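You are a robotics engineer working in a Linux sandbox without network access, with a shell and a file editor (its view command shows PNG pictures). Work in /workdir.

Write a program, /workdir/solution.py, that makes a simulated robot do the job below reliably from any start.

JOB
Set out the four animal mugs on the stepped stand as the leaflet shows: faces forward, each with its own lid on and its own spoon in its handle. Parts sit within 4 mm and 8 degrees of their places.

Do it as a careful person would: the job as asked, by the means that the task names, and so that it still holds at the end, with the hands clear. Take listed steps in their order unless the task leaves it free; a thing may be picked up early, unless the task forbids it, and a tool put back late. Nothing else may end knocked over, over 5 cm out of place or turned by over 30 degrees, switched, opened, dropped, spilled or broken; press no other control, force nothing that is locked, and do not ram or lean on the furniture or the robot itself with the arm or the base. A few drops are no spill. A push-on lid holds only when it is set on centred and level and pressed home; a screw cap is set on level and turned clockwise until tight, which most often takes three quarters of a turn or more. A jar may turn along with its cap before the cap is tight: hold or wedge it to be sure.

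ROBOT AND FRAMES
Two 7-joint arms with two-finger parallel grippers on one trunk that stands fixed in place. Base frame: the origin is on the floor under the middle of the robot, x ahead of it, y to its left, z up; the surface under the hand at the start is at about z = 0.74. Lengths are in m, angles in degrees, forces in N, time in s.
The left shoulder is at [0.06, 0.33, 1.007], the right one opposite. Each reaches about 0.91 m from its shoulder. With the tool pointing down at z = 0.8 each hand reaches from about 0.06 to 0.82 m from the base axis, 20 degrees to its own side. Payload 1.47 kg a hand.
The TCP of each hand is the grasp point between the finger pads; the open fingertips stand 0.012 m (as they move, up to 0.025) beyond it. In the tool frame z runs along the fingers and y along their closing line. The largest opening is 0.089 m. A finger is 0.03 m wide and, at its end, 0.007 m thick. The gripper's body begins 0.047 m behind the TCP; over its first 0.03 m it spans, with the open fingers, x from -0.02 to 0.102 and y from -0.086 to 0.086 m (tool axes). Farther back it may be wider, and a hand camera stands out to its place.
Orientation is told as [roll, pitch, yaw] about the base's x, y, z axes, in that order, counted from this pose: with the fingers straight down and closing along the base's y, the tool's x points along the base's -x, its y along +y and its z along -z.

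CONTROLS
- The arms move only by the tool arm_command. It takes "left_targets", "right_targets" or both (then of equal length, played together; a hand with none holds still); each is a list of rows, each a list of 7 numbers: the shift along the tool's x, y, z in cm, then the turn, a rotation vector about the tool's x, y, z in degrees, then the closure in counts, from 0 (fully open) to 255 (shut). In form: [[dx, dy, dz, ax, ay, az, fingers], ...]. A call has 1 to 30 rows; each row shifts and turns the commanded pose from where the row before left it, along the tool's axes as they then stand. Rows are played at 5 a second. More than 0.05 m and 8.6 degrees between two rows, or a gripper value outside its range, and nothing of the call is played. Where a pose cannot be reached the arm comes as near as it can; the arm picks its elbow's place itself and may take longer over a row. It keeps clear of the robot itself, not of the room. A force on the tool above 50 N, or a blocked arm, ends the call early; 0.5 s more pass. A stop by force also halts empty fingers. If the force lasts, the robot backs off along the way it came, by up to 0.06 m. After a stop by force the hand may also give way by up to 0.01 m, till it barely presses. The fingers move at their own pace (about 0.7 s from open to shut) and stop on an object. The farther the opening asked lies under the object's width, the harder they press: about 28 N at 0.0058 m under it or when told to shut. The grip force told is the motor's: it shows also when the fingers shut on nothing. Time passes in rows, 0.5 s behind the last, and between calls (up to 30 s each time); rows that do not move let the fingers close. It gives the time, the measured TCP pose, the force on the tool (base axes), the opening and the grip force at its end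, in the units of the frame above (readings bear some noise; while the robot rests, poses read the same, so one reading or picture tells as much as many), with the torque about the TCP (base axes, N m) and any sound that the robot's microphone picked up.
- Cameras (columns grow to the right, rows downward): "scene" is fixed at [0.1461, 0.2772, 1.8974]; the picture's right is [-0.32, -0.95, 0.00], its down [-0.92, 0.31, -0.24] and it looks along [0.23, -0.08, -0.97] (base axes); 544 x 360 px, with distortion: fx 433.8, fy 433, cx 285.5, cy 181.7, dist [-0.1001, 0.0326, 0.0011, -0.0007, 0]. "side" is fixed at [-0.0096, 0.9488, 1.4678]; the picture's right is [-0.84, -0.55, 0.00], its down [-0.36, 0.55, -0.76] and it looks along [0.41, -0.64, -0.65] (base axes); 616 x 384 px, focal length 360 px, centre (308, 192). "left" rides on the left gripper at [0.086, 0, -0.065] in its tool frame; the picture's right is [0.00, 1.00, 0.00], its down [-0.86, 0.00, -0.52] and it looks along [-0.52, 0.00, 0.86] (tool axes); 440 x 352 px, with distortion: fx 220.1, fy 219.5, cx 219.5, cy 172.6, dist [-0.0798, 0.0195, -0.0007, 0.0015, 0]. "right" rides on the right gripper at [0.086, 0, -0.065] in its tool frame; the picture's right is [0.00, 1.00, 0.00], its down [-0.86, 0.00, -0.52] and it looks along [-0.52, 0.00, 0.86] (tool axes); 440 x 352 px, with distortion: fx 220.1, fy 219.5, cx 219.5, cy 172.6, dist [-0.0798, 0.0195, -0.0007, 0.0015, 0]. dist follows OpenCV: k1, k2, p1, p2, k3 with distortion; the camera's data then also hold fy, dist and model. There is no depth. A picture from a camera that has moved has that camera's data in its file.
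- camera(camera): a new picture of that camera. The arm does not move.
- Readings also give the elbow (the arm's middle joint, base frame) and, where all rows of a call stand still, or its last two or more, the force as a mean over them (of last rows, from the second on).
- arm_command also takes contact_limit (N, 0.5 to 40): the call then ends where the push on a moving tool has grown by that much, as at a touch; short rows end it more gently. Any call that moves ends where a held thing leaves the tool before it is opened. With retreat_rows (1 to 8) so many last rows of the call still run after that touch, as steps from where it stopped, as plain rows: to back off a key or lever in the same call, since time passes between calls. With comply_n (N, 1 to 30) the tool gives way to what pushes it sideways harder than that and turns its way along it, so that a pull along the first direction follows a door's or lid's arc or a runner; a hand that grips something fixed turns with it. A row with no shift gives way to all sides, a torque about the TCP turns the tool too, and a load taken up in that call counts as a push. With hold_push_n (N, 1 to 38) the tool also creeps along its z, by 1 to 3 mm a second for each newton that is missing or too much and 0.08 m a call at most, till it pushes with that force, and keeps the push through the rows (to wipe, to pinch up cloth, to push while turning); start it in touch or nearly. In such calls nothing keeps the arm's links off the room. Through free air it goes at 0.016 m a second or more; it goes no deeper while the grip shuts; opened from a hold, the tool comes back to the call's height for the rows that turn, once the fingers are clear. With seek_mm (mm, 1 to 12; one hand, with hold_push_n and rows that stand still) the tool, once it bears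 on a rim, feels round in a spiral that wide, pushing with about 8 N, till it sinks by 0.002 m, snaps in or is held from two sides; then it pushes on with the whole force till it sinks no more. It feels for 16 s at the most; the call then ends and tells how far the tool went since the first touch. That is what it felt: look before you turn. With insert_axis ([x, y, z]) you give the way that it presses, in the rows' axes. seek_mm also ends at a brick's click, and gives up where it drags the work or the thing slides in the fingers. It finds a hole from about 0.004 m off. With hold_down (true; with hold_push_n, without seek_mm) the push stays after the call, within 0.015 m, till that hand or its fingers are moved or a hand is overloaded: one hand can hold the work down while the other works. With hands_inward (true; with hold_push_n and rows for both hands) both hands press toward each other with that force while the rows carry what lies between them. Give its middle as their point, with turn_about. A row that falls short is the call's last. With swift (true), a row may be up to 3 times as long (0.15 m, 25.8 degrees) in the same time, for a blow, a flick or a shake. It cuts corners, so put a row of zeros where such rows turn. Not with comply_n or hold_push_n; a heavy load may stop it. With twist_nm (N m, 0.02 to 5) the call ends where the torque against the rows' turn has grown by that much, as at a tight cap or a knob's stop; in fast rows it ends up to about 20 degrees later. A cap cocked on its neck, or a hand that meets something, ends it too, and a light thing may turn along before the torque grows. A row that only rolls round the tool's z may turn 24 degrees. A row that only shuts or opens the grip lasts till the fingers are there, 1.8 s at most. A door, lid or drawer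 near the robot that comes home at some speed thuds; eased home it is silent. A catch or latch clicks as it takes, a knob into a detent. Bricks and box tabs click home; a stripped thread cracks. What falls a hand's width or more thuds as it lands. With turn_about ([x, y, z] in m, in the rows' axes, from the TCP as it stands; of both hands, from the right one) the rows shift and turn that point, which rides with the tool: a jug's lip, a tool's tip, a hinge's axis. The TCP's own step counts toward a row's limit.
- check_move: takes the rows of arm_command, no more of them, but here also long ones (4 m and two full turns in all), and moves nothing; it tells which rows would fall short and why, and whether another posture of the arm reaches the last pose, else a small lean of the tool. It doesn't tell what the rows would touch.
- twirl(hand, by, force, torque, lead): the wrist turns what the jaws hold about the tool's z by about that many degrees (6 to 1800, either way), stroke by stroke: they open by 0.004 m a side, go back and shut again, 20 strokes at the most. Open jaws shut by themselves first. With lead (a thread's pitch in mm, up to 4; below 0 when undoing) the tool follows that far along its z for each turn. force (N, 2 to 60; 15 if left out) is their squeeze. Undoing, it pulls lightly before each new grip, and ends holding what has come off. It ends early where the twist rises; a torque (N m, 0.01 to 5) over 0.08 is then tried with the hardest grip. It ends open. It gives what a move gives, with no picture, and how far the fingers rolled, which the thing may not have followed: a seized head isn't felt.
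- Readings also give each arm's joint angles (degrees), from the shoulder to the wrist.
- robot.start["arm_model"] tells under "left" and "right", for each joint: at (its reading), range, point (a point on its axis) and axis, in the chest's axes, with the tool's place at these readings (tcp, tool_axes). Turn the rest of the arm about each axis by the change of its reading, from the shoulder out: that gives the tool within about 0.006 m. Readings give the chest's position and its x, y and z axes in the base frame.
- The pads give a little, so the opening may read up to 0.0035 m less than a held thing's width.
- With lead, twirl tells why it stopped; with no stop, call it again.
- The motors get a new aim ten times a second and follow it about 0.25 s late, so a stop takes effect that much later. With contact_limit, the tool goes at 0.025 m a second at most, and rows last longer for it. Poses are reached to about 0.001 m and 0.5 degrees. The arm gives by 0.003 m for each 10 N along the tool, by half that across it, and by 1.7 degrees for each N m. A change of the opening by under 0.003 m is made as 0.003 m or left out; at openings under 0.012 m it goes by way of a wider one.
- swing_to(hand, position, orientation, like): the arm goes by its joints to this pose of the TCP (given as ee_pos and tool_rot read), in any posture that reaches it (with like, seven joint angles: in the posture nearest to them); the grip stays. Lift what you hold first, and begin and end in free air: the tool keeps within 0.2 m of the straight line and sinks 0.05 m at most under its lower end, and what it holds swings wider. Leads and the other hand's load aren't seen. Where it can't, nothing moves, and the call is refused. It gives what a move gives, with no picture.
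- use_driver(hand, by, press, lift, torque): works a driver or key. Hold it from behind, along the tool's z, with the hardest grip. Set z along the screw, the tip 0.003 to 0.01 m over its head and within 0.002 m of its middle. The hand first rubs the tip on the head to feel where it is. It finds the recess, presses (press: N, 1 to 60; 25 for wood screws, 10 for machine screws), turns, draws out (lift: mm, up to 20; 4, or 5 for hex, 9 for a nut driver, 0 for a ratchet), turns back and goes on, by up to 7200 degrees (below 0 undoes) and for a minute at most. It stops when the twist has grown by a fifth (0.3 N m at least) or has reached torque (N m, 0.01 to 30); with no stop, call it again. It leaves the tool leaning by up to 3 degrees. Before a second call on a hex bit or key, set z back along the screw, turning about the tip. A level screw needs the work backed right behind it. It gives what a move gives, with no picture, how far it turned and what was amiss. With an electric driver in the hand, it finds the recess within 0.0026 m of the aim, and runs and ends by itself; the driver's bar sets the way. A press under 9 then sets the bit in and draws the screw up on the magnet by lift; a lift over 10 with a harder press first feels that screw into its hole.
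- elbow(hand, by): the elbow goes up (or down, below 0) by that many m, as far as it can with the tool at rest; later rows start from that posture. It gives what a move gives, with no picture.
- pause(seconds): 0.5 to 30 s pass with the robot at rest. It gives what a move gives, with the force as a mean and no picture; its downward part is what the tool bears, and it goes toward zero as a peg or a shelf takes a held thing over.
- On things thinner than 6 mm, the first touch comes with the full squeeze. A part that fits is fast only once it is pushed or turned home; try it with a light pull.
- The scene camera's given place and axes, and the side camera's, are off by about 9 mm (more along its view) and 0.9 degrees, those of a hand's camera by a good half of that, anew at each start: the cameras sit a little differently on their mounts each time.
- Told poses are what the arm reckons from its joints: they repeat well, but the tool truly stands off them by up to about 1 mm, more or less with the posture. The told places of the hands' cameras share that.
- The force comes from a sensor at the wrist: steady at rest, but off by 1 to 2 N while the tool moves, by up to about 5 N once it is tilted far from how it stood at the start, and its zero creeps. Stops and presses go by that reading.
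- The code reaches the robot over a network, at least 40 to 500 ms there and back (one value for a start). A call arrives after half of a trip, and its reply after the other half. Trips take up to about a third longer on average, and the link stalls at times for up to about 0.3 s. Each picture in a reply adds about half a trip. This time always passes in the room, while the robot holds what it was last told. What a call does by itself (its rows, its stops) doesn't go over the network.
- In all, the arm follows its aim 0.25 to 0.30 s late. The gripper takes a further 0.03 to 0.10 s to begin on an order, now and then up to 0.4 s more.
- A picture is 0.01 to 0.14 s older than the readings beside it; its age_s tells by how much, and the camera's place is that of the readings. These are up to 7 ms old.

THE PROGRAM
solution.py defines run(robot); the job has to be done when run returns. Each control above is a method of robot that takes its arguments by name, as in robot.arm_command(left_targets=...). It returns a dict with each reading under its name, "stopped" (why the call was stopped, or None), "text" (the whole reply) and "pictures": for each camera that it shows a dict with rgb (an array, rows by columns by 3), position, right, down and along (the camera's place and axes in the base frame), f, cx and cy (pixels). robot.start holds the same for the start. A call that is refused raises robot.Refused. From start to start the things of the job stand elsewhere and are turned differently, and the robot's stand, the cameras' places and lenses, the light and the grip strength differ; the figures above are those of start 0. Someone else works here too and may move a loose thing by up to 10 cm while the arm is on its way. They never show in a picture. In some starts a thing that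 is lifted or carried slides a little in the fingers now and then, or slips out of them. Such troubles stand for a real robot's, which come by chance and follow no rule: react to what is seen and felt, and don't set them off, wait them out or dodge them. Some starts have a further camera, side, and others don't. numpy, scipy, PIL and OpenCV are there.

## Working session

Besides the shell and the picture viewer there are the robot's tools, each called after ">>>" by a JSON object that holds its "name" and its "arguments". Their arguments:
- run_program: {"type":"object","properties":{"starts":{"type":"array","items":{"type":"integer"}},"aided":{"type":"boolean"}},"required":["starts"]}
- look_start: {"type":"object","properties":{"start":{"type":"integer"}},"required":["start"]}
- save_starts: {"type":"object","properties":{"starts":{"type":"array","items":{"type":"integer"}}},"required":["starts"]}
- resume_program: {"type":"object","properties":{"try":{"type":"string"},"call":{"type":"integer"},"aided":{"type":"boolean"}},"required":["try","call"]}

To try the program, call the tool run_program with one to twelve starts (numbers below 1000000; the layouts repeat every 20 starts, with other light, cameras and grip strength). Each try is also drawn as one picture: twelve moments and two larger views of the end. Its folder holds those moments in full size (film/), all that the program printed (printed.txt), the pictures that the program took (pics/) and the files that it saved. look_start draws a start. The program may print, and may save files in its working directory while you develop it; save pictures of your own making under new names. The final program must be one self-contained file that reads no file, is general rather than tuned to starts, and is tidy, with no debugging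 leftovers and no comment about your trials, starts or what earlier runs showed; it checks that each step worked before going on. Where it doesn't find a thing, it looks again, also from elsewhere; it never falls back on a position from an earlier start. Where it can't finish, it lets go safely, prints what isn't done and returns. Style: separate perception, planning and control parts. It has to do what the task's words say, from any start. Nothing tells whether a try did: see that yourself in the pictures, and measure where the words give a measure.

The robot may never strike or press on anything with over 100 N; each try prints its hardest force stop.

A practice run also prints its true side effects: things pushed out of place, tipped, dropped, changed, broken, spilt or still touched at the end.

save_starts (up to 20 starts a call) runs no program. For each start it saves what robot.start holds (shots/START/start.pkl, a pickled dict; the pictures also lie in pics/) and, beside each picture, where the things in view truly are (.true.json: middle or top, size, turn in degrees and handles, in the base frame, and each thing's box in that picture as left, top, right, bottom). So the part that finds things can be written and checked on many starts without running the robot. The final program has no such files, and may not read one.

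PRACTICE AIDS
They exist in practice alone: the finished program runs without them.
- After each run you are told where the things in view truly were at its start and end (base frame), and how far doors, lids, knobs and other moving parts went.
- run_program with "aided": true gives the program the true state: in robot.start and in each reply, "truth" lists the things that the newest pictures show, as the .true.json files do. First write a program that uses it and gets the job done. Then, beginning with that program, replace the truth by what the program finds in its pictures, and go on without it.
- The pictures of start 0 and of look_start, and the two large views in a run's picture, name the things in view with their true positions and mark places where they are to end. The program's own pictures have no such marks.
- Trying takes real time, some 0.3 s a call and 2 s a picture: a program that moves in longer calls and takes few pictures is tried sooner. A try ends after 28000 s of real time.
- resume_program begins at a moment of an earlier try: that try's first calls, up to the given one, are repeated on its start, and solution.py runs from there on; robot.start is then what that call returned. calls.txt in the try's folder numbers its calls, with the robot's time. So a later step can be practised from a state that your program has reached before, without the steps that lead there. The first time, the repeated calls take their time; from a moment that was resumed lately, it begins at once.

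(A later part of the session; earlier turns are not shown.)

```bash
cd /workdir && cat src/b_perception.py
```

```text
# =============================================================================
# Perception
# =============================================================================

def ramp(values, low, high):
    return np.clip((values - low) / (high - low), 0, 1)


def sample(image, pixels):
    """The image's values at an array of rows of pixel positions; zero outside it."""
    return cv2.remap(image, pixels.astype(np.float32), None, cv2.INTER_LINEAR)


class Camera:
    """What a hand camera's pictures share: how it sits on its mount, and its colour cast."""

    def __init__(self):
        self.mount = np.eye(4)
        self.calibrated = False
        self.wood = None  # the table's chroma


class View:
    """A picture without lens distortion, with maps of its tints and edges."""
    BORDER = 16

    def __init__(self, camera, picture, opening):
        self.camera = camera
        self.told = shift(*picture["position"])
        axes = np.array([picture["right"], picture["down"], picture["along"]]).T
        self.told[:3, :3] = Rotation.from_matrix(axes).as_matrix()
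        self.focal = picture["f"]
        self.centre = np.array([picture["cx"], picture["cy"]]) + self.BORDER
        lens = [[picture["f"], 0, picture["cx"]], [0, picture.get("fy", picture["f"]), picture["cy"]], [0, 0, 1]]
        self.lens = np.array([[self.focal, 0, self.centre[0]], [0, self.focal, self.centre[1]], [0, 0, 1]])
        rows, columns = picture["rgb"].shape[:2]
        u, v = cv2.initUndistortRectifyMap(np.array(lens), np.array(picture.get("dist", np.zeros(5))), None, self.lens,
                                           (columns + 2 * self.BORDER, rows + 2 * self.BORDER), cv2.CV_32FC1)
        self.rgb = cv2.remap(picture["rgb"].astype(np.float32), u, v, cv2.INTER_CUBIC,
                             borderMode=cv2.BORDER_REPLICATE).clip(0, 255)
        framed = (u > 2) & (u < columns - 3) & (v > 2) & (v < 0.915 * rows)
        self.free = (framed & ~self.fingers(opening)).astype(np.float32)
        self.legible = self.free * ramp(self.rgb.max(2), 254, 244).clip(0.03, 1)  # clipped colours mislead
        self.tints = self.find_tints()
        self.grain = self.find_grain()

    @property
    def pose(self):
        return self.told @ self.camera.mount

    def pixels(self, seen):
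        """Where points given in the camera's frame show."""
        return self.centre + self.focal * seen[..., :2] / np.maximum(seen[..., 2:], 1e-3)

    def project(self, points):
        return self.pixels(carry(inverse(self.pose), points))

    def level(self, height):
        """The homography from x and y on a level plane to the picture."""
        return self.lens @ (inverse(self.pose) @ shift(z=height))[:3, [0, 1, 3]]

    def cover(self, clouds, margin=0):
        """Mask of the picture within the hulls of clouds of points in the camera's frame."""
        mask = np.zeros(self.rgb.shape[:2], np.uint8)
        for seen in clouds:
            if (seen[:, 2] > 0.005).any():
                hull = cv2.convexHull(self.pixels(seen).clip(-4000, 4000).round().astype(np.int32))
                cv2.fillConvexPoly(mask, hull, 1)
        return cv2.dilate(mask, cv2.getStructuringElement(cv2.MORPH_ELLIPSE, (2 * margin + 1,) * 2)) > 0

    def silhouette(self, things, margin=0):
        return self.cover([carry(inverse(self.pose) @ thing.pose, piece.points)
                           for thing in things for piece in shape_of(thing.kind, thing.animal).pieces], margin)

    def fingers(self, opening):
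        to_camera = inverse(CAMERA_ON_TOOL @ self.camera.mount)
        links = [finger_points(opening, side, outline) for side in (-1, 1)
                 for outline in (FINGER_OUTLINE[:8], FINGER_OUTLINE[6:])]
        return self.cover([carry(to_camera, link) for link in links], 4 if self.camera.calibrated else 18)

    def find_tints(self):
        """How much each pixel looks like each glaze, pale or wooden, judged against the table's colour."""
        logs = np.log(cv2.GaussianBlur(self.rgb, (0, 0), 0.8) + 4)
        chroma = logs[..., :2] - logs[..., 1:]
        if self.camera.wood is None:
            on_table = self.project(grid(np.arange(0.25, 0.7, 0.01), np.arange(-0.3, 0.75, 0.01), [TABLE]))[None]
            found = sample(chroma, on_table)[sample(self.legible, on_table) > 0.9]
            found = found[found.sum(1) > np.percentile(found.sum(1), 40)]
            found = found[::1 + len(found) // 600]
            alike = np.linalg.norm(found[:, None] - found, axis=2) < 0.05
            self.camera.wood = found[alike[np.argmax(alike.sum(1))]].mean(0)
        chroma -= self.camera.wood - (0.24, 0.32)  # now zero for white
        warm, red = chroma @ np.float32([0.6, 0.8]), chroma @ np.float32([0.8, -0.6])
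        lit = ramp(self.rgb.max(2), 18, 36)
        pale = ramp(warm, 0.30, 0.16) * ramp(np.abs(red), 0.16, 0.08) * lit
        return {"frog": ramp(-red, 0.12, 0.3) * lit, "fox": ramp(warm, 0.53, 0.68) * ramp(red, -0.1, 0) * lit,
                "bunny": ramp(red, 0.08, 0.17) * ramp(warm, 0.5, 0.38) * lit,
                "koala": pale * ramp(warm, 0.14, 0.02), "pale": pale,
                "wood": ramp(np.abs(warm - 0.4), 0.22, 0.14) * ramp(np.abs(red), 0.14, 0.08) * lit}

    def find_grain(self):
        """The direction of the edges as a double-angle vector, whose length tells how clear they are."""
        smooth = cv2.GaussianBlur(self.rgb, (0, 0), 0.8)
        scale = 8 * (cv2.GaussianBlur(smooth, (0, 0), 2) + 20)
        du, dv = cv2.Sobel(smooth, -1, 1, 0) / scale, cv2.Sobel(smooth, -1, 0, 1) / scale
        tensor = cv2.GaussianBlur(np.dstack([(du * du).sum(2), (dv * dv).sum(2), (du * dv).sum(2)]), (0, 0), 0.9)
        uu, vv, uv = np.moveaxis(tensor, 2, 0)
        return np.dstack([uu - vv, 2 * uv]) * (self.free / (uu + vv + 0.06 ** 2))[..., None]

    def edges(self, pixels, normals, reach):
        """How far along each normal the nearest clear edge lies, and how clear it is."""
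        steps = np.arange(-reach - 3, reach + 3.1, 0.5)
        profile = sample(self.rgb, pixels[:, None] + steps[:, None] * normals[:, None])
        slope = 2 * gaussian_filter1d(profile, 1.4, axis=1, order=1) / (profile.mean(1, keepdims=True) + 20)
        slope, steps = np.linalg.norm(slope, axis=2)[:, 4:-4], steps[4:-4]
        left, middle, right = slope[:, :-2], slope[:, 1:-1], slope[:, 2:]
        peaks = middle * ((middle >= left) & (middle > right))
        best = np.arange(len(pixels)), np.argmax(peaks * np.exp(-(steps[1:-1] / reach) ** 2), axis=1)
        bend = np.minimum(left - 2 * middle + right, -1e-9)[best]
        return steps[1:-1][best[1]] + (0.25 * (left - right)[best] / bend).clip(-0.5, 0.5), peaks[best]


# --- Models of the things, and their outlines in a view ----------------------

class Piece:
    """A convex piece of a thing's shape."""

    def __init__(self, *clouds):
        self.points = np.vstack(clouds)
        self.planes = np.unique(ConvexHull(self.points).equations.round(5), axis=0)
        self.centre = (self.points.min(0) + self.points.max(0)) / 2
        self.radius = np.linalg.norm(self.points - self.centre, axis=1).max()

    def hides(self, points, eye, slack):
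        """Which points lie behind or in this piece, made smaller by `slack`, as seen from the eye."""
        hidden = np.linalg.norm(np.cross(unit(points - eye), self.centre - eye), axis=1) < self.radius - slack
        if hidden.any():
            start = points[hidden] @ self.planes[:, :3].T + self.planes[:, 3] + slack
            end = self.planes[:, :3] @ eye + self.planes[:, 3] + slack
            crossing = start / np.where(start == end, 1e-12, start - end)
            enters = np.where(start > 0, np.where(end > 0, np.inf, crossing), 0).max(1)
            hidden[hidden] = enters < np.where(end > 0, crossing, 1).min(1, where=start <= 0, initial=1)
        return hidden


@dataclass
class Shape:
    pieces: list
    creases: list = field(default_factory=list)  # closed loops that show as edges inside the silhouette


def lathe(*levels, x=0.0):
    """A round piece from pairs of height and radius."""
    return Piece(*[circle(x, 0, z, r, 48 if r > 0.02 else 20) for z, r in levels])


def loft(levels, side=1):
    """A piece from level ellipses, in millimetres: height, middle's x, half width and half depth."""
    return Piece(*[(circle(0, 0, 0, 1, 16) * (a, b, 1) + (side * x, 0, z)) / 1000 for z, x, a, b in levels])


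def box(x, y, z, frame=np.eye(4)):
    return Piece(carry(frame, grid(x, y, z)))


def rectangle(x, y, z):
    return grid(x, y, [z])[[0, 1, 3, 2]]


EARS = {
    "bunny": [(14, 27.7, 5.1, 2.3), (22.3, 29.1, 6.2, 3.5), (28.2, 29.7, 6.8, 3.7), (37.5, 31.2, 4, 2.2),
              (43.6, 32.4, 2, 1.1)],
    "frog": [(12.8, 27.9, 6.9, 3.1), (19.6, 28.2, 9.3, 5), (24.8, 28.6, 6.6, 3.6), (28.8, 29.5, 3.6, 2)],
    "fox": [(12.8, 27, 11.1, 5.3), (24.6, 28.6, 7.4, 3.6), (35.1, 31.3, 1, 0.4)],
    "koala": [(13.2, 28.3, 8.1, 4), (21.5, 28.8, 11.2, 6.1), (28.7, 29, 8.7, 4.2), (33.9, 30.2, 4.8, 2.7)],
}
SPOON_BOWL = [(72, 0, 3.3, 2), (81, 0, 9, 3.8), (90, 0, 11.7, 3.8), (101, 0, 9.3, 3), (109.3, 0, 3.2, 1)]


@functools.lru_cache(maxsize=None)
def shape_of(kind, animal):
    if kind == "mug":
        return Shape([lathe((0, 0.032), (0.010, 0.036), (0.03, 0.0378), (MUG_HEIGHT, MUG_RADIUS)),
                      lathe((0.0105, TUBE_RADIUS), (TUBE_TOP, TUBE_RADIUS), x=TUBE_X)],
                     [circle(0, 0, MUG_HEIGHT, MUG_RADIUS, 48), circle(0, 0, MUG_HEIGHT, MUG_BORE, 48),
                      circle(TUBE_X, 0, TUBE_TOP, TUBE_RADIUS, 20), circle(TUBE_X, 0, 0.0658, TUBE_BORE, 20)])
    if kind == "lid":
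        return Shape([lathe((LID_EDGE - 0.0005, LID_RADIUS), (LID_EDGE, LID_RADIUS), (0.018, 0.012)),
                      lathe((0.016, 0.008), (0.0337, 0.0088), (KNOB_TOP - 0.001, 0.004)),
                      loft(EARS[animal], 1), loft(EARS[animal], -1)])
    if kind == "spoon":
        return Shape([lathe((0, 0.0032), (0.075, 0.0033)), loft(SPOON_BOWL)])
    if kind == "lying spoon":
        return Shape([Piece(carry(LAID, piece.points)) for piece in shape_of("spoon", animal).pieces])
    if kind == "stand":
        (x, y), (low, high) = STAND_HALF, STEP_EDGES
        return Shape([box((-x, x), (-y, 0.01), (0, low)), box((-x, x), (0, y), (0, high))],
                     [rectangle((-x, x), (-y, y), low), rectangle((-x, x), (0, y), high)]
                     + [circle(u, v, z + 0.0003, r, 48) for u, v, z in RINGS.values() for r in RING_RADII])
    if kind == "block":
        return Shape([box((-0.1045, 0.1045), (-0.0275, 0.0275), (0, SOCKET_FLOOR))]
                     + [lathe((0.007, 0.012), (SOCKET_TOP, 0.012), x=x) for x in SOCKETS],
                     [circle(x, 0, SOCKET_TOP, r, 20) for x in SOCKETS for r in (0.005, 0.012)])
    if kind == "leaflet":
        width, height = LEAFLET_SIZE
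        return Shape([box((-width / 2, width / 2), (0, 0.002), (0, height), turn(x=-LEAFLET_LEAN))])
    if kind == "carton":
        width, depth, height = CARTON_SIZE
        return Shape([box((-width / 2, width / 2), (0, depth), (0, height))])
    return Shape([])


def hidden_by(things, points, eye, slack):
    """Which of the points the things hide from the eye."""
    hidden = np.zeros(len(points), bool)
    for thing in things:
        pieces = shape_of(thing.kind, thing.animal).pieces
        if thing.animal and not (
                np.linalg.norm(np.cross(unit(points - eye), thing.pose[:3, 3] - eye), axis=1) < 0.12).any():
            continue
        to_thing = inverse(thing.pose)
        local, local_eye = carry(to_thing, points), carry(to_thing, eye)
        for piece in pieces:
            hidden |= piece.hides(local, local_eye, slack)
    return hidden


def outline(view, thing, others=(), spacing=2.5):
    """Points (in the thing's frame) on the edges that it shows in a view, and their normals in the picture."""
    shape, to_camera = shape_of(thing.kind, thing.animal), inverse(view.pose) @ thing.pose
    loops = list(shape.creases)
    for piece in shape.pieces:
        pixels = view.pixels(carry(to_camera, piece.points)).astype(np.float32)
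        loops.append(piece.points[cv2.convexHull(pixels, returnPoints=False)[:, 0]])
    starts, ends = np.vstack(loops), np.vstack([np.roll(loop, -1, 0) for loop in loops])
    seen = carry(to_camera, np.stack([starts, ends]))
    ways = np.diff(view.pixels(seen), axis=0)[0] * (seen[..., 2].min(0) > 0.03)[:, None]
    travelled = np.r_[0, np.cumsum(np.linalg.norm(ways, axis=1))]
    spacing *= 1 if thing.animal else 2
    at = np.interp(np.arange(spacing / 2, travelled[-1], spacing), travelled, np.arange(len(travelled)))
    index = at.astype(int)
    points = starts[index] + (at - index)[:, None] * (ends - starts)[index]
    normals = unit(ways[index]) @ [[0, -1], [1, 0]]
    good = np.zeros(len(points), bool)
    if len(points):
        good = sample(view.free, view.pixels(carry(to_camera, points))[None])[0] > 0.99
    if good.any():
        creased = index[good, None] < sum(map(len, shape.creases))
        placed, eye = carry(thing.pose, points[good] + 0.0025 * UP * creased), view.pose[:3, 3]
        good[good] = ~(hidden_by([thing], placed, eye, 0.0003)
                       | hidden_by([t for t in others if t is not thing], placed, eye, -0.0005))
    return points[good], normals[good]


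# --- Fitting models to edges -------------------------------------------------

def edge_scores(views, thing, others, offsets):
    """How well the pictures' edges run along the thing's outline, for each shift of the thing."""
    total, count = np.zeros(len(offsets)), 0
    for view in views:
        points, normals = outline(view, thing, others)
        if len(points):
            grain = sample(view.grain, view.project(carry(thing.pose, points) + offsets[:, None]))
            total += (grain * np.c_[normals[:, 0] ** 2 - normals[:, 1] ** 2, 2 * normals.prod(1)]).sum((1, 2))
            count += len(points)
    return total / (count + 20)


def spread(span, step):
    return np.arange(-round(span / step), round(span / step) + 1) * step


def align(views, thing, others, offsets, turns):
    """Shifts the thing by one of the offsets, and turns it by so many degrees, to where it matches best.

    Where the turns lie around the believed one, a wider turn has to match a little better.
    """
    toll = 0.002 if min(turns) < 0 else 0
    start, found = thing.pose, []
    for angle in turns:
        thing.pose = start @ turn(z=angle * DEG)
        scores = edge_scores(views, thing, others, offsets)
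        found.append((scores.max() - toll * abs(angle), shift(*offsets[scores.argmax()]) @ thing.pose))
    thing.pose = max(found, key=lambda pair: pair[0])[1]


# How far a pose may be off, as shifts along and turns about the thing's own axes.
STANDING = np.array([0.01, 0.01, 1e-5, 1e-5, 1e-5, 20 * DEG])
UNTURNED = np.array([0.002, 0.002, 1e-5, 1e-5, 1e-5, 1e-5])
SIDEWAYS = np.array([1e-5, 0.001, 1e-5, 1e-5, 1e-5, 1e-5])
< truncated lines 293-420 >
...) for yaw in yaws])

    def peaks(self, scores, yaws, count, level=TABLE, allowed=None):
        """The best few poses, well apart from each other, with their scores."""
        best, found = scores.max(0), []
        if allowed is not None:
            best[~allowed] = -np.inf
        for _ in range(count):
            row, column = np.unravel_index(best.argmax(), best.shape)
            if best[row, column] > 0:
                spot = self.spots[row, column]
                found.append((best[row, column], upright(*spot, level, yaws[scores[:, row, column].argmax()])))
                best[np.linalg.norm(self.spots - spot, axis=2) < 0.03] = -np.inf
        return found


# --- Which side of a lid is its front ----------------------------------------

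# The marks on the front of the ears: how far they stand out, their half width and half height,
# and how they differ from the glaze in the logarithms of red, green and blue.
MARKS = {"frog": (0.0052, 0.003, 0.004, (0, -1.6, 0)), "bunny": (0.004, 0.003, 0.004, (0, 1.4, 1.4)),
         "fox": (0.0045, 0.003, 0.004, (0, 0, 1.0)), "koala": (0.0061, 0.001, 0.003, (2.0, 2.0, 2.0))}
UNSEEN_MARKS = 0.55  # between a front's strength and a back's


def mark_strengths(view, lid, others):
    """How clearly each ear in sight bears a mark on the side that is turned to the camera; 1 is clear."""
    depth, width, height, contrast = MARKS[lid.animal]
    side = np.sign(carry(inverse(lid.pose), view.pose[:3, 3])[1])
    middle, flanks = grid((-0.3, 0.3), [0], (-0.4, 0, 0.4)), grid((-1.6, 1.6), [0], (-0.4, 0, 0.4))
    patches = grid(np.linspace(-0.0008, 0.0008, 5), [0], (-0.001, 0, 0.001))[:, None] + np.vstack(
        [middle, flanks]) * (width, 0, height)
    strengths = []
    for x in (-0.0284, 0.0284):
        points = carry(lid.pose, (patches + (x, side * depth, 0.022)).reshape(-1, 3))
        pixels = view.project(points).reshape(len(patches), -1, 2)
        if sample(view.free, pixels).min() > 0.99 and not hidden_by(
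                [t for t in others if t is not lid], points, view.pose[:3, 3], -0.001).any():
            shade = np.log(sample(view.rgb, pixels) + 4) @ contrast
            strengths.append((shade[:, :6].mean(1) - shade[:, 6:].mean(1)).max())
    return strengths


# --- Keeping the world up to date --------------------------------------------

def glaze_share(views, part, others):
    """The share of the part's visible surface that has its own tint."""
    own = seen = 0
    for view in views:
        eye = view.pose[:3, 3]
        ahead = [t for t in others if t is not part and (t.kind, part.kind) != ("stand", "mug")
                 and np.linalg.norm(t.pose[:3, 3] - eye) < np.linalg.norm(part.pose[:3, 3] - eye) + 0.02]
        hollow = [carry(inverse(view.pose) @ part.pose, circle(0, 0, MUG_HEIGHT, MUG_BORE, 24))] * (part.kind == "mug")
        weights = view.legible * (view.silhouette([part]) & ~view.silhouette(ahead) & ~view.cover(hollow))
        own, seen = own + (weights * view.tints[part.animal]).sum(), seen + weights.sum()
    return (own + 10) / (seen + 20)


def best_views(views, thing, count):
    """The views that show most of the thing."""
    sizes = [len(outline(view, thing)[0]) for view in views]
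    return [views[i] for i in np.argsort(sizes)[::-1][:count] if sizes[i] > 10]


class Perception:
    """Finds and measures the things of a world in views."""
    TABLE_SPAN = (0.1, -0.6), (1.1, 1.0)
    FACING_ROBOT = np.arange(-134, -45, 2) * DEG
    LEAST_MATCH = {"mug": 0.33, "lid": 0.28, "spoon": 0.12, "lying spoon": 0.25, "stand": 0.4, "block": 0.21}

    def __init__(self, world):
        self.world = world
        self.cameras = {"left": Camera(), "right": Camera()}
        self.table = None  # its outline

    def match(self, views, thing, span=0.0):
        """How well the pictures' edges bear the thing out, within a span of its pose: 0 by chance, 1 at best."""
        offsets = grid(spread(span, 0.001), spread(span, 0.001), [0])
        return edge_scores(views, thing, self.world.known(), offsets).max()

    def shows(self, views, thing):
        """Whether the thing, or a mug or lid on it, is seen where it is believed to be."""
        if thing.kind == "spoon":
            return any(self.match([view], thing, 0.003) > self.LEAST_MATCH["spoon"]
                       and glaze_share([view], thing, self.world.known()) > 0.25 for view in views)
        return self.match(views, thing, 0.003) > self.LEAST_MATCH[thing.kind] or any(
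            self.shows(views, rider) for rider in self.world.riders(thing) if rider.kind != "spoon")

    def belies(self, view, thing):
        """Whether a view shows enough of a thing's place to tell that it is not there."""
        return len(outline(view, thing, self.world.known())[0]) > 40 and self.match([view], thing, 0.003) < 0.16

    def refine(self, views, thing, doubts, span, turns):
        """Fits a standing thing within a span of its believed pose, turned by one of the turns; gives its match."""
        views, others = best_views(views, thing, 5), self.world.known()
        if not views:
            return 0.0
        step = max(0.001, min(apart(view.pose, thing.pose)[0] / view.focal for view in views))
        offsets = grid(*(spread(min(span, 3 * doubt), step) for doubt in doubts[:2]), [0]) @ thing.pose[:3, :3].T
        if thing.kind == "lid":
            align(views, thing, others, offsets, [0])
            fit(views, {thing: UNTURNED}, others, reaches=(2,))
            offsets = np.zeros((1, 3))
        align(views, thing, others, offsets, turns if doubts[5] > DEG else [0])
        fit(views, {thing: doubts}, others)
        return self.match(views, thing)

    def measure(self, views, thing, doubts=STANDING):
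        """Corrects the pose of a standing thing; tells whether it is there."""
        before = thing.pose
        self.refine(views, thing, doubts, 0.006, range(-12, 13, 3))
        found, after, thing.pose = self.shows(views, thing), thing.pose, before
        if found:
            self.world.move(thing, after)
        return found

    def recognise(self, views, thing):
        """Whether the thing is still there; one that stands bare and free is measured too."""
        if thing.kind in ("spoon", "stand") or (thing.kind == "mug" and self.world.riders(thing)):
            return self.shows(views, thing)
        return self.measure(views, thing)

    def measure_held(self, view, part, tool):
        """Corrects the pose of a held part, which may have slid between the pads."""
        before, others = part.pose, self.world.known()
        pivot = carry(inverse(part.pose), tool[:3, 3])
        if "spoon" in part.kind:
            doubts = HELD_EDGE_ON if part.kind == "spoon" else HELD
            fit([view], {part: doubts}, others, reaches=(4, 3, 2, 1.5), pivot=pivot)
        else:
            offsets = grid(spread(0.005, 0.001), spread(0.001, 0.001), spread(0.016, 0.001)) @ tool[:3, :3].T
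            align([view], part, others, offsets, range(-9, 10, 3))
            fit([view], {part: HELD}, others, reaches=(5, 4, 3, 2, 1.5), pivot=pivot)
        if self.match([view], part) < self.LEAST_MATCH[part.kind]:
            part.pose = before

    def choose(self, views, thing, peaks, span=0.01, least=0.3):
        """Gives the thing the pose, out of those that its tints suggest, that fits best; if any does."""
        found, turns = [(least, None)], range(0, 180, 4) if thing.kind == "lid" else range(-12, 13, 2)
        peaks = sorted(peaks, key=lambda peak: -peak[0])[:6]
        for score, thing.pose in peaks:
            if score > 0.6 * peaks[0][0]:
                match = self.refine(views, thing, STANDING, span, turns)
                if match > 0.6 * self.LEAST_MATCH.get(thing.kind, 0):
                    found.append((np.sqrt(match * min(score, 1)), thing.pose))
        thing.pose = max(found, key=lambda pair: pair[0])[1]
        return thing.pose is not None

    def on_table(self, chart, margin):
        mask = np.zeros(chart.spots.shape[:2], np.uint8)
        cv2.fillConvexPoly(mask, ((self.table - chart.low) / chart.CELL).round().astype(np.int32), 1)
        return cv2.distanceTransform(mask, cv2.DIST_L2, 3) * chart.CELL > margin

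    def room(self, chart, thing, level):
        """The spots where a thing could rest at a level without being inside another."""
        points, others = np.insert(chart.spots, 2, level, axis=2)[:, :, None], self.world.known([thing])
        borne = self.on_table(chart, 0.01) if level == TABLE else clearance(points, others, table=False) < 0.003
        return borne & (clearance(points + 0.03 * UP, others, table=False) > 0.022)

    def find_table(self, views):
        chart = Chart(views, *self.TABLE_SPAN)
        wood = cv2.morphologyEx((chart.layer("wood", TABLE) > 0.5).astype(np.uint8), cv2.MORPH_OPEN, np.ones((3, 3)))
        joined = cv2.morphologyEx(wood, cv2.MORPH_CLOSE, np.ones((9, 9)))
        count, labels, sizes, _ = cv2.connectedComponentsWithStats(joined)
        if count < 2:
            raise Setback("the table is not in sight")
        top = chart.spots[labels == 1 + np.argmax(sizes[1:, cv2.CC_STAT_AREA])]
        self.table = cv2.boxPoints(cv2.minAreaRect(top.astype(np.float32)))

    def find_stand(self, views):
        """Finds the stand, and by it roughly how cameras sit that are not calibrated yet."""
        stand, chart, yaws = self.world.stand, Chart(views, *self.TABLE_SPAN), np.arange(0, 360, 4) * DEG
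        cameras = [camera for camera in self.cameras.values() if not camera.calibrated]
        for _, stand.pose in chart.peaks(chart.scores(template_of("stand", None), yaws), yaws, 1,
                                         allowed=self.on_table(chart, 0.08)):
            fit(views, {stand: STANDING}, cameras=cameras, reaches=(10, 8, 6, 4, 3, 2))
            if self.match(views, stand) < 0.25:
                stand.pose = None
                for camera in cameras:
                    camera.mount = np.eye(4)

    def find_backdrop(self, views, thing):
        """Finds the leaflet or the carton, which the hands have to keep clear of."""
        chart = Chart(views, *self.TABLE_SPAN, masked=self.world.known())
        scores = chart.scores(template_of(thing.kind, None), self.FACING_ROBOT)
        self.choose(views, thing, chart.peaks(scores, self.FACING_ROBOT, 2, allowed=self.on_table(chart, 0.06)))

    def find_part(self, views, part, spot=None):
        """Finds an upright mug or lid or a lying spoon, anywhere or around a spot. A lid may be on its mug."""
        mug, lid = (self.world.part(kind, part.animal) for kind in ("mug", "lid"))
        chart = Chart(views, *(self.TABLE_SPAN if spot is None else (spot - 0.22, spot + 0.22)))
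        rests = [(level, self.room(chart, part, level)) for level in (TABLE, TABLE + LOW_STEP, TABLE + HIGH_STEP)]
        if part is lid and mug.pose is not None:
            rests.append((mug.pose[2, 3] + LID_SEAT, np.linalg.norm(chart.spots - mug.pose[:2, 3], axis=2) < 0.008))
        elif part is lid and spot is not None:
            rests += [(level + LID_SEAT, room) for level, room in rests]
        template, yaws = template_of(part.kind, part.animal), np.arange(0, 1 if part is lid else 360, 10) * DEG
        peaks = [peak for level, room in rests if room.any()
                 for peak in chart.peaks(chart.scores(template, yaws, level), yaws, 4, level, room)]
        if part is mug and lid.pose is not None and lid.pose[2, 3] > TABLE + HIGH_STEP + 0.001:
            peaks = [(1.0, lid.pose @ shift(z=-LID_SEAT) @ turn(z=yaw)) for yaw in (0, np.pi)]
        self.choose(views, part, peaks)

    def find_spoons(self, views):
        """Finds the block by its row of spoons, and which spoon stands where in it."""
        block, spoons = self.world.block, [t for t in self.world.missing() if t.kind == "spoon"]
        chart = Chart(views, *self.TABLE_SPAN, masked=self.world.known([block]))
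        singles = [chart.scores(template_of("spoon", p.animal), [0], TABLE + SOCKET_FLOOR)[0] for p in spoons]
        sockets = grid(SOCKETS, [0], [0])

        def seating(pose):
            """For a block at a pose: each spoon, the socket that suits it best, and how well."""
            cells = (carry(pose, sockets)[None, :, :2] - chart.low) / chart.CELL
            fits = np.array([sample(cv2.dilate(single, np.ones((3, 3))), cells)[0] for single in singles]).clip(0)
            return [(spoons[i], SOCKETS[j], fits[i, j]) for i, j in zip(*linear_sum_assignment(-np.sqrt(fits)))]

        if block.pose is None:
            any_spoon = np.sqrt(np.max(singles, axis=0).clip(0))
            scores = np.array([chart.gather(any_spoon, sockets, yaw) for yaw in self.FACING_ROBOT])
            peaks = [(np.mean([np.sqrt(seat[2]) for seat in seating(pose)]) ** 2, pose) for _, pose in chart.peaks(
                scores, self.FACING_ROBOT, 12, allowed=self.room(chart, block, TABLE))]
            if not self.choose(views, block, peaks, span=0.006, least=0.2):
                return
        for spoon, socket, score in seating(block.pose):
            spoon.pose = block.pose @ shift(socket, 0, SOCKET_FLOOR) @ turn(x=SPOON_LEAN)
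            if score < 0.12 or not self.shows(views, spoon):
                spoon.pose = None

    def find_in_handles(self, views, spoon):
        for spoon.pose in self.world.empty_handles():
            if self.match(views, spoon, 0.002) > 2 * self.LEAST_MATCH["spoon"] and self.shows(views, spoon):
                return
        spoon.pose = None

    def find_missing(self, views, spot=None):
        """Looks in the views for whatever has no known place, anywhere or around a spot."""
        world = self.world
        if self.table is None:
            self.find_table(views)
        if world.stand.pose is None:
            self.find_stand(views)
        for thing in (world.leaflet, world.carton):
            if thing.pose is None:
                self.find_backdrop(views, thing)
        for kind, animal in itertools.product(("lid", "mug"), ("frog", "bunny", "fox", "koala")):
            if world.part(kind, animal).pose is None:
                self.find_part(views, world.part(kind, animal), spot)
        for thing in world.missing():
            if thing.kind == "spoon" and world.block.pose is not None:
                self.find_in_handles(views, thing)
        if any(thing.kind == "spoon" for thing in world.missing()):
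            self.find_spoons(views)

    def calibrate(self, views):
        """Fits the cameras' mounts together with the poses of the things that have clear edges."""
        world = self.world
        things = [t for t in world.known() if t.kind in ("stand", "mug", "lid")]
        fit(views, {t: STANDING for t in things}, world.known(), list(self.cameras.values()),
            reaches=(5, 3, 2, 1.5, 1.5))
        for camera in self.cameras.values():
            camera.calibrated = True
        if world.block.pose is not None:
            self.measure(views, world.block)
```

```bash
cd /workdir && sed -n 290,425p src/b_perception.py
```

```text
STANDING = np.array([0.01, 0.01, 1e-5, 1e-5, 1e-5, 20 * DEG])
UNTURNED = np.array([0.002, 0.002, 1e-5, 1e-5, 1e-5, 1e-5])
SIDEWAYS = np.array([1e-5, 0.001, 1e-5, 1e-5, 1e-5, 1e-5])
HELD = np.array([0.002, 0.002, 0.004, 1.5 * DEG, 1.5 * DEG, 5 * DEG])
HELD_EDGE_ON = np.array([1e-5, 0.001, 0.003, 1 * DEG, 1e-5, 1e-5])
MOUNT_PLAY = np.array([0.005, 0.005, 0.005, 0.6 * DEG, 0.6 * DEG, 0.6 * DEG])


def fit(views, doubts, others=(), cameras=(), reaches=(2.5, 2, 1.5, 1.5), pivot=np.zeros(3)):
    """Refines the poses of things, and the mounts of the given cameras, on the edges in the views.

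    `doubts` tells for each thing how far its pose may be off, as a shift and a turn about the pivot.
    """
    unknowns = list(doubts) + list(cameras)
    anchors = [thing.pose @ shift(*pivot) for thing in doubts] + [camera.mount for camera in cameras]
    stiffness = np.concatenate(list(doubts.values()) + [MOUNT_PLAY] * len(cameras)) ** -2.0
    state = np.zeros((len(unknowns), 6))
    for reach in reaches:
        matches = []
        for view, thing in itertools.product(views, doubts):
            points, normals = outline(view, thing, others)
            if len(points) > 5:
                pixels = view.project(carry(thing.pose, points))
                offsets, strengths = view.edges(pixels, normals, reach)
                matches.append((view, thing, points, normals, (pixels * normals).sum(1) + offsets,
                                ramp(strengths, 0.02, 0.15)))
        for _ in range(5):
            normal, pull = np.diag(stiffness), -stiffness * state.ravel()
            for view, thing, points, normals, targets, weights in matches:
                to_camera = inverse(view.pose) @ thing.pose
                seen = carry(to_camera, points)
                errors = (view.pixels(seen) * normals).sum(1) - targets
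                slopes = np.c_[normals, -(normals * seen[:, :2]).sum(1) / seen[:, 2]] * view.focal / seen[:, 2:]
                own = slopes @ to_camera[:3, :3]
                rates = np.zeros((len(points), len(unknowns), 6))
                rates[:, unknowns.index(thing)] = np.c_[own, np.cross(points - pivot, own)]
                if view.camera in cameras:
                    rates[:, unknowns.index(view.camera)] = -np.c_[slopes, np.cross(seen, slopes)]
                rates = rates.reshape(len(points), -1)
                weighted = rates.T * weights / (1 + (errors / (0.35 * reach)) ** 2)
                normal += weighted @ rates
                pull -= weighted @ errors
            state += np.linalg.solve(normal, pull).reshape(-1, 6)
            for unknown, anchor, step in zip(unknowns, anchors, state):
                if unknown in cameras:
                    unknown.mount = anchor @ nudge(step)
                else:
                    unknown.pose = anchor @ nudge(step) @ shift(*-pivot)


# --- Finding things by their tints -------------------------------------------

def disc(x, y, z, radius):
    return np.vstack([circle(x, y, z, radius * share, count) for share, count in ((0.35, 5), (0.7, 10), (1, 15))])


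def strip(x, y, z):
    """Points on a level patch over the given spans."""
    return grid(*(np.linspace(low, high, 1 + int((high - low) / 0.008)) for low, high in (x, y)), [z])


def template_of(kind, animal):
    """What a thing looks like: level groups of points, each with a tint and its weight for or against."""
    if kind == "mug":
        return [(animal, 0.5, circle(0, 0, MUG_HEIGHT, 0.035, 32)), (animal, 0.3, circle(0, 0, 0.04, 0.037, 32)),
                (animal, 0.4, circle(TUBE_X, 0, TUBE_TOP, 0.006, 8)), ("pale", 0.4, disc(0, 0, MUG_HEIGHT, 0.024)),
                (animal, -0.4, disc(0, 0, MUG_HEIGHT, 0.024)), (animal, -0.6, circle(0, 0, 0.06, 0.058, 32)[3:-2])]
    if kind == "lid":
        return [(animal, 1.0, disc(0, 0, 0.013, 0.033)), (animal, -1.0, circle(0, 0, LID_EDGE, 0.048, 32))]
    tint = "pale" if animal == "koala" else animal  # a thin grey stem blurs into the wood behind it
    if kind == "lying spoon":
        return [(tint, 0.7, strip((0, 0), (-0.05, 0.02), 0.004)), (tint, 0.6, disc(0, 0.036, 0.004, 0.009)),
                (tint, -0.9, grid((-0.014, 0.014), np.arange(-0.05, 0.02, 0.008), [0.004])),
                (tint, -0.6, circle(0, 0.036, 0.004, 0.026, 16))]
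    if kind == "spoon":
        return ([(tint, 0.2, np.array([[0, 0, z]])) for z in (0.045, 0.06, 0.075, 0.087, 0.1)]
                + [(tint, -0.4, circle(0, 0, z, 0.022, 12)) for z in (0.06, 0.087)])
    if kind == "stand":
        (x, y), (low, high) = STAND_HALF, STEP_EDGES
        around = strip((-x - 0.02, x + 0.02), (-y - 0.02, y + 0.02), 0.04)
        return ([(animal, 0.3, circle(*RINGS[animal], 0.039, 32)) for animal in ANIMALS if animal != "koala"]
                + [("pale", 0.5, strip((-x, x), (0, y), high)), ("pale", 0.5, strip((-x, x), (-y, 0), low)),
                   ("pale", -1.0, around[(np.abs(around[:, :2]) > (x + 0.008, y + 0.008)).any(1)])])
    if kind == "leaflet":
        half, slope = LEAFLET_SIZE[0] / 2, np.tan(LEAFLET_LEAN)
        return ([("pale", 0.25, strip((-half, half), (slope * z,) * 2, z)) for z in (0.006, 0.04, 0.1, 0.16)]
                + [("pale", -0.8, strip((-half, half), (-0.025, -0.008), 0))]
                + [("pale", -0.4, strip(span, (0, 0.02), 0.015))
                   for span in ((-half - 0.03, -half - 0.008), (half + 0.008, half + 0.03))])
    label = 0.1  # the carton's label
    return ([("pale", 0.34, strip((-label, label), (0, 0), z)) for z in (0.02, 0.04, 0.06)]
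            + [("pale", -0.7, strip((-label, label), (0.01, 0.05), CARTON_SIZE[2])),
               ("pale", -0.5, strip((-label, label), (-0.03, -0.01), 0))]
            + [("pale", -0.3, strip((x, x + 0.016), (0, 0), 0.04)) for x in (-0.13, 0.114)])


class Chart:
    """A plan of part of the table, on which the views' tints are laid level by level."""
    CELL = 0.004

    def __init__(self, views, low, high, masked=()):
        self.views, self.low = views, np.array(low)
        self.size = tuple(int(n) for n in (np.array(high) - low) / self.CELL)
        self.spots = self.low + self.CELL * np.indices(self.size).T
        self.weights = [view.legible * ~view.silhouette(masked, 2) for view in views]
        self.layers = {}

    def layer(self, tint, height):
        if (tint, height) not in self.layers:
            cells = np.array([[self.CELL, 0, self.low[0]], [0, self.CELL, self.low[1]], [0, 0, 1]])
            total = 0
            for view, weight in zip(self.views, self.weights):
                homography = view.level(height) @ cells
                ahead = np.indices(self.size).T @ homography[2, :2] + homography[2, 2] > 0.03
                total += ahead[..., None] * cv2.warpPerspective(np.dstack([view.tints[tint] * weight, weight]), homography,
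                                                                self.size, flags=cv2.INTER_LINEAR | cv2.WARP_INVERSE_MAP)
            self.layers[tint, height] = total[..., 0] / np.maximum(total[..., 1], 0.5)
        return self.layers[tint, height]

    def gather(self, layer, points, yaw):
        """For each spot, the layer's mean over the points as they lie around that spot."""
        cells = np.round(carry(turn(z=yaw), points)[:, :2] / self.CELL).astype(int)
        half = np.abs(cells).max()
        kernel = np.zeros((2 * half + 1,) * 2, np.float32)
        np.add.at(kernel, (half + cells[:, 1], half + cells[:, 0]), 1 / len(cells))
        return cv2.filter2D(layer, -1, kernel, borderType=cv2.BORDER_CONSTANT)

    def scores(self, template, yaws, level=TABLE):
        """How well a template matches, for each yaw and spot."""
        return np.array([sum(weight * self.gather(self.layer(tint, level + points[0, 2]), points, yaw)
                             for tint, weight, points in template) for yaw in yaws])

    def peaks(self, scores, yaws, count, level=TABLE, allowed=None):
        """The best few poses, well apart from each other, with their scores."""
        best, found = scores.max(0), []
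        if allowed is not None:
```

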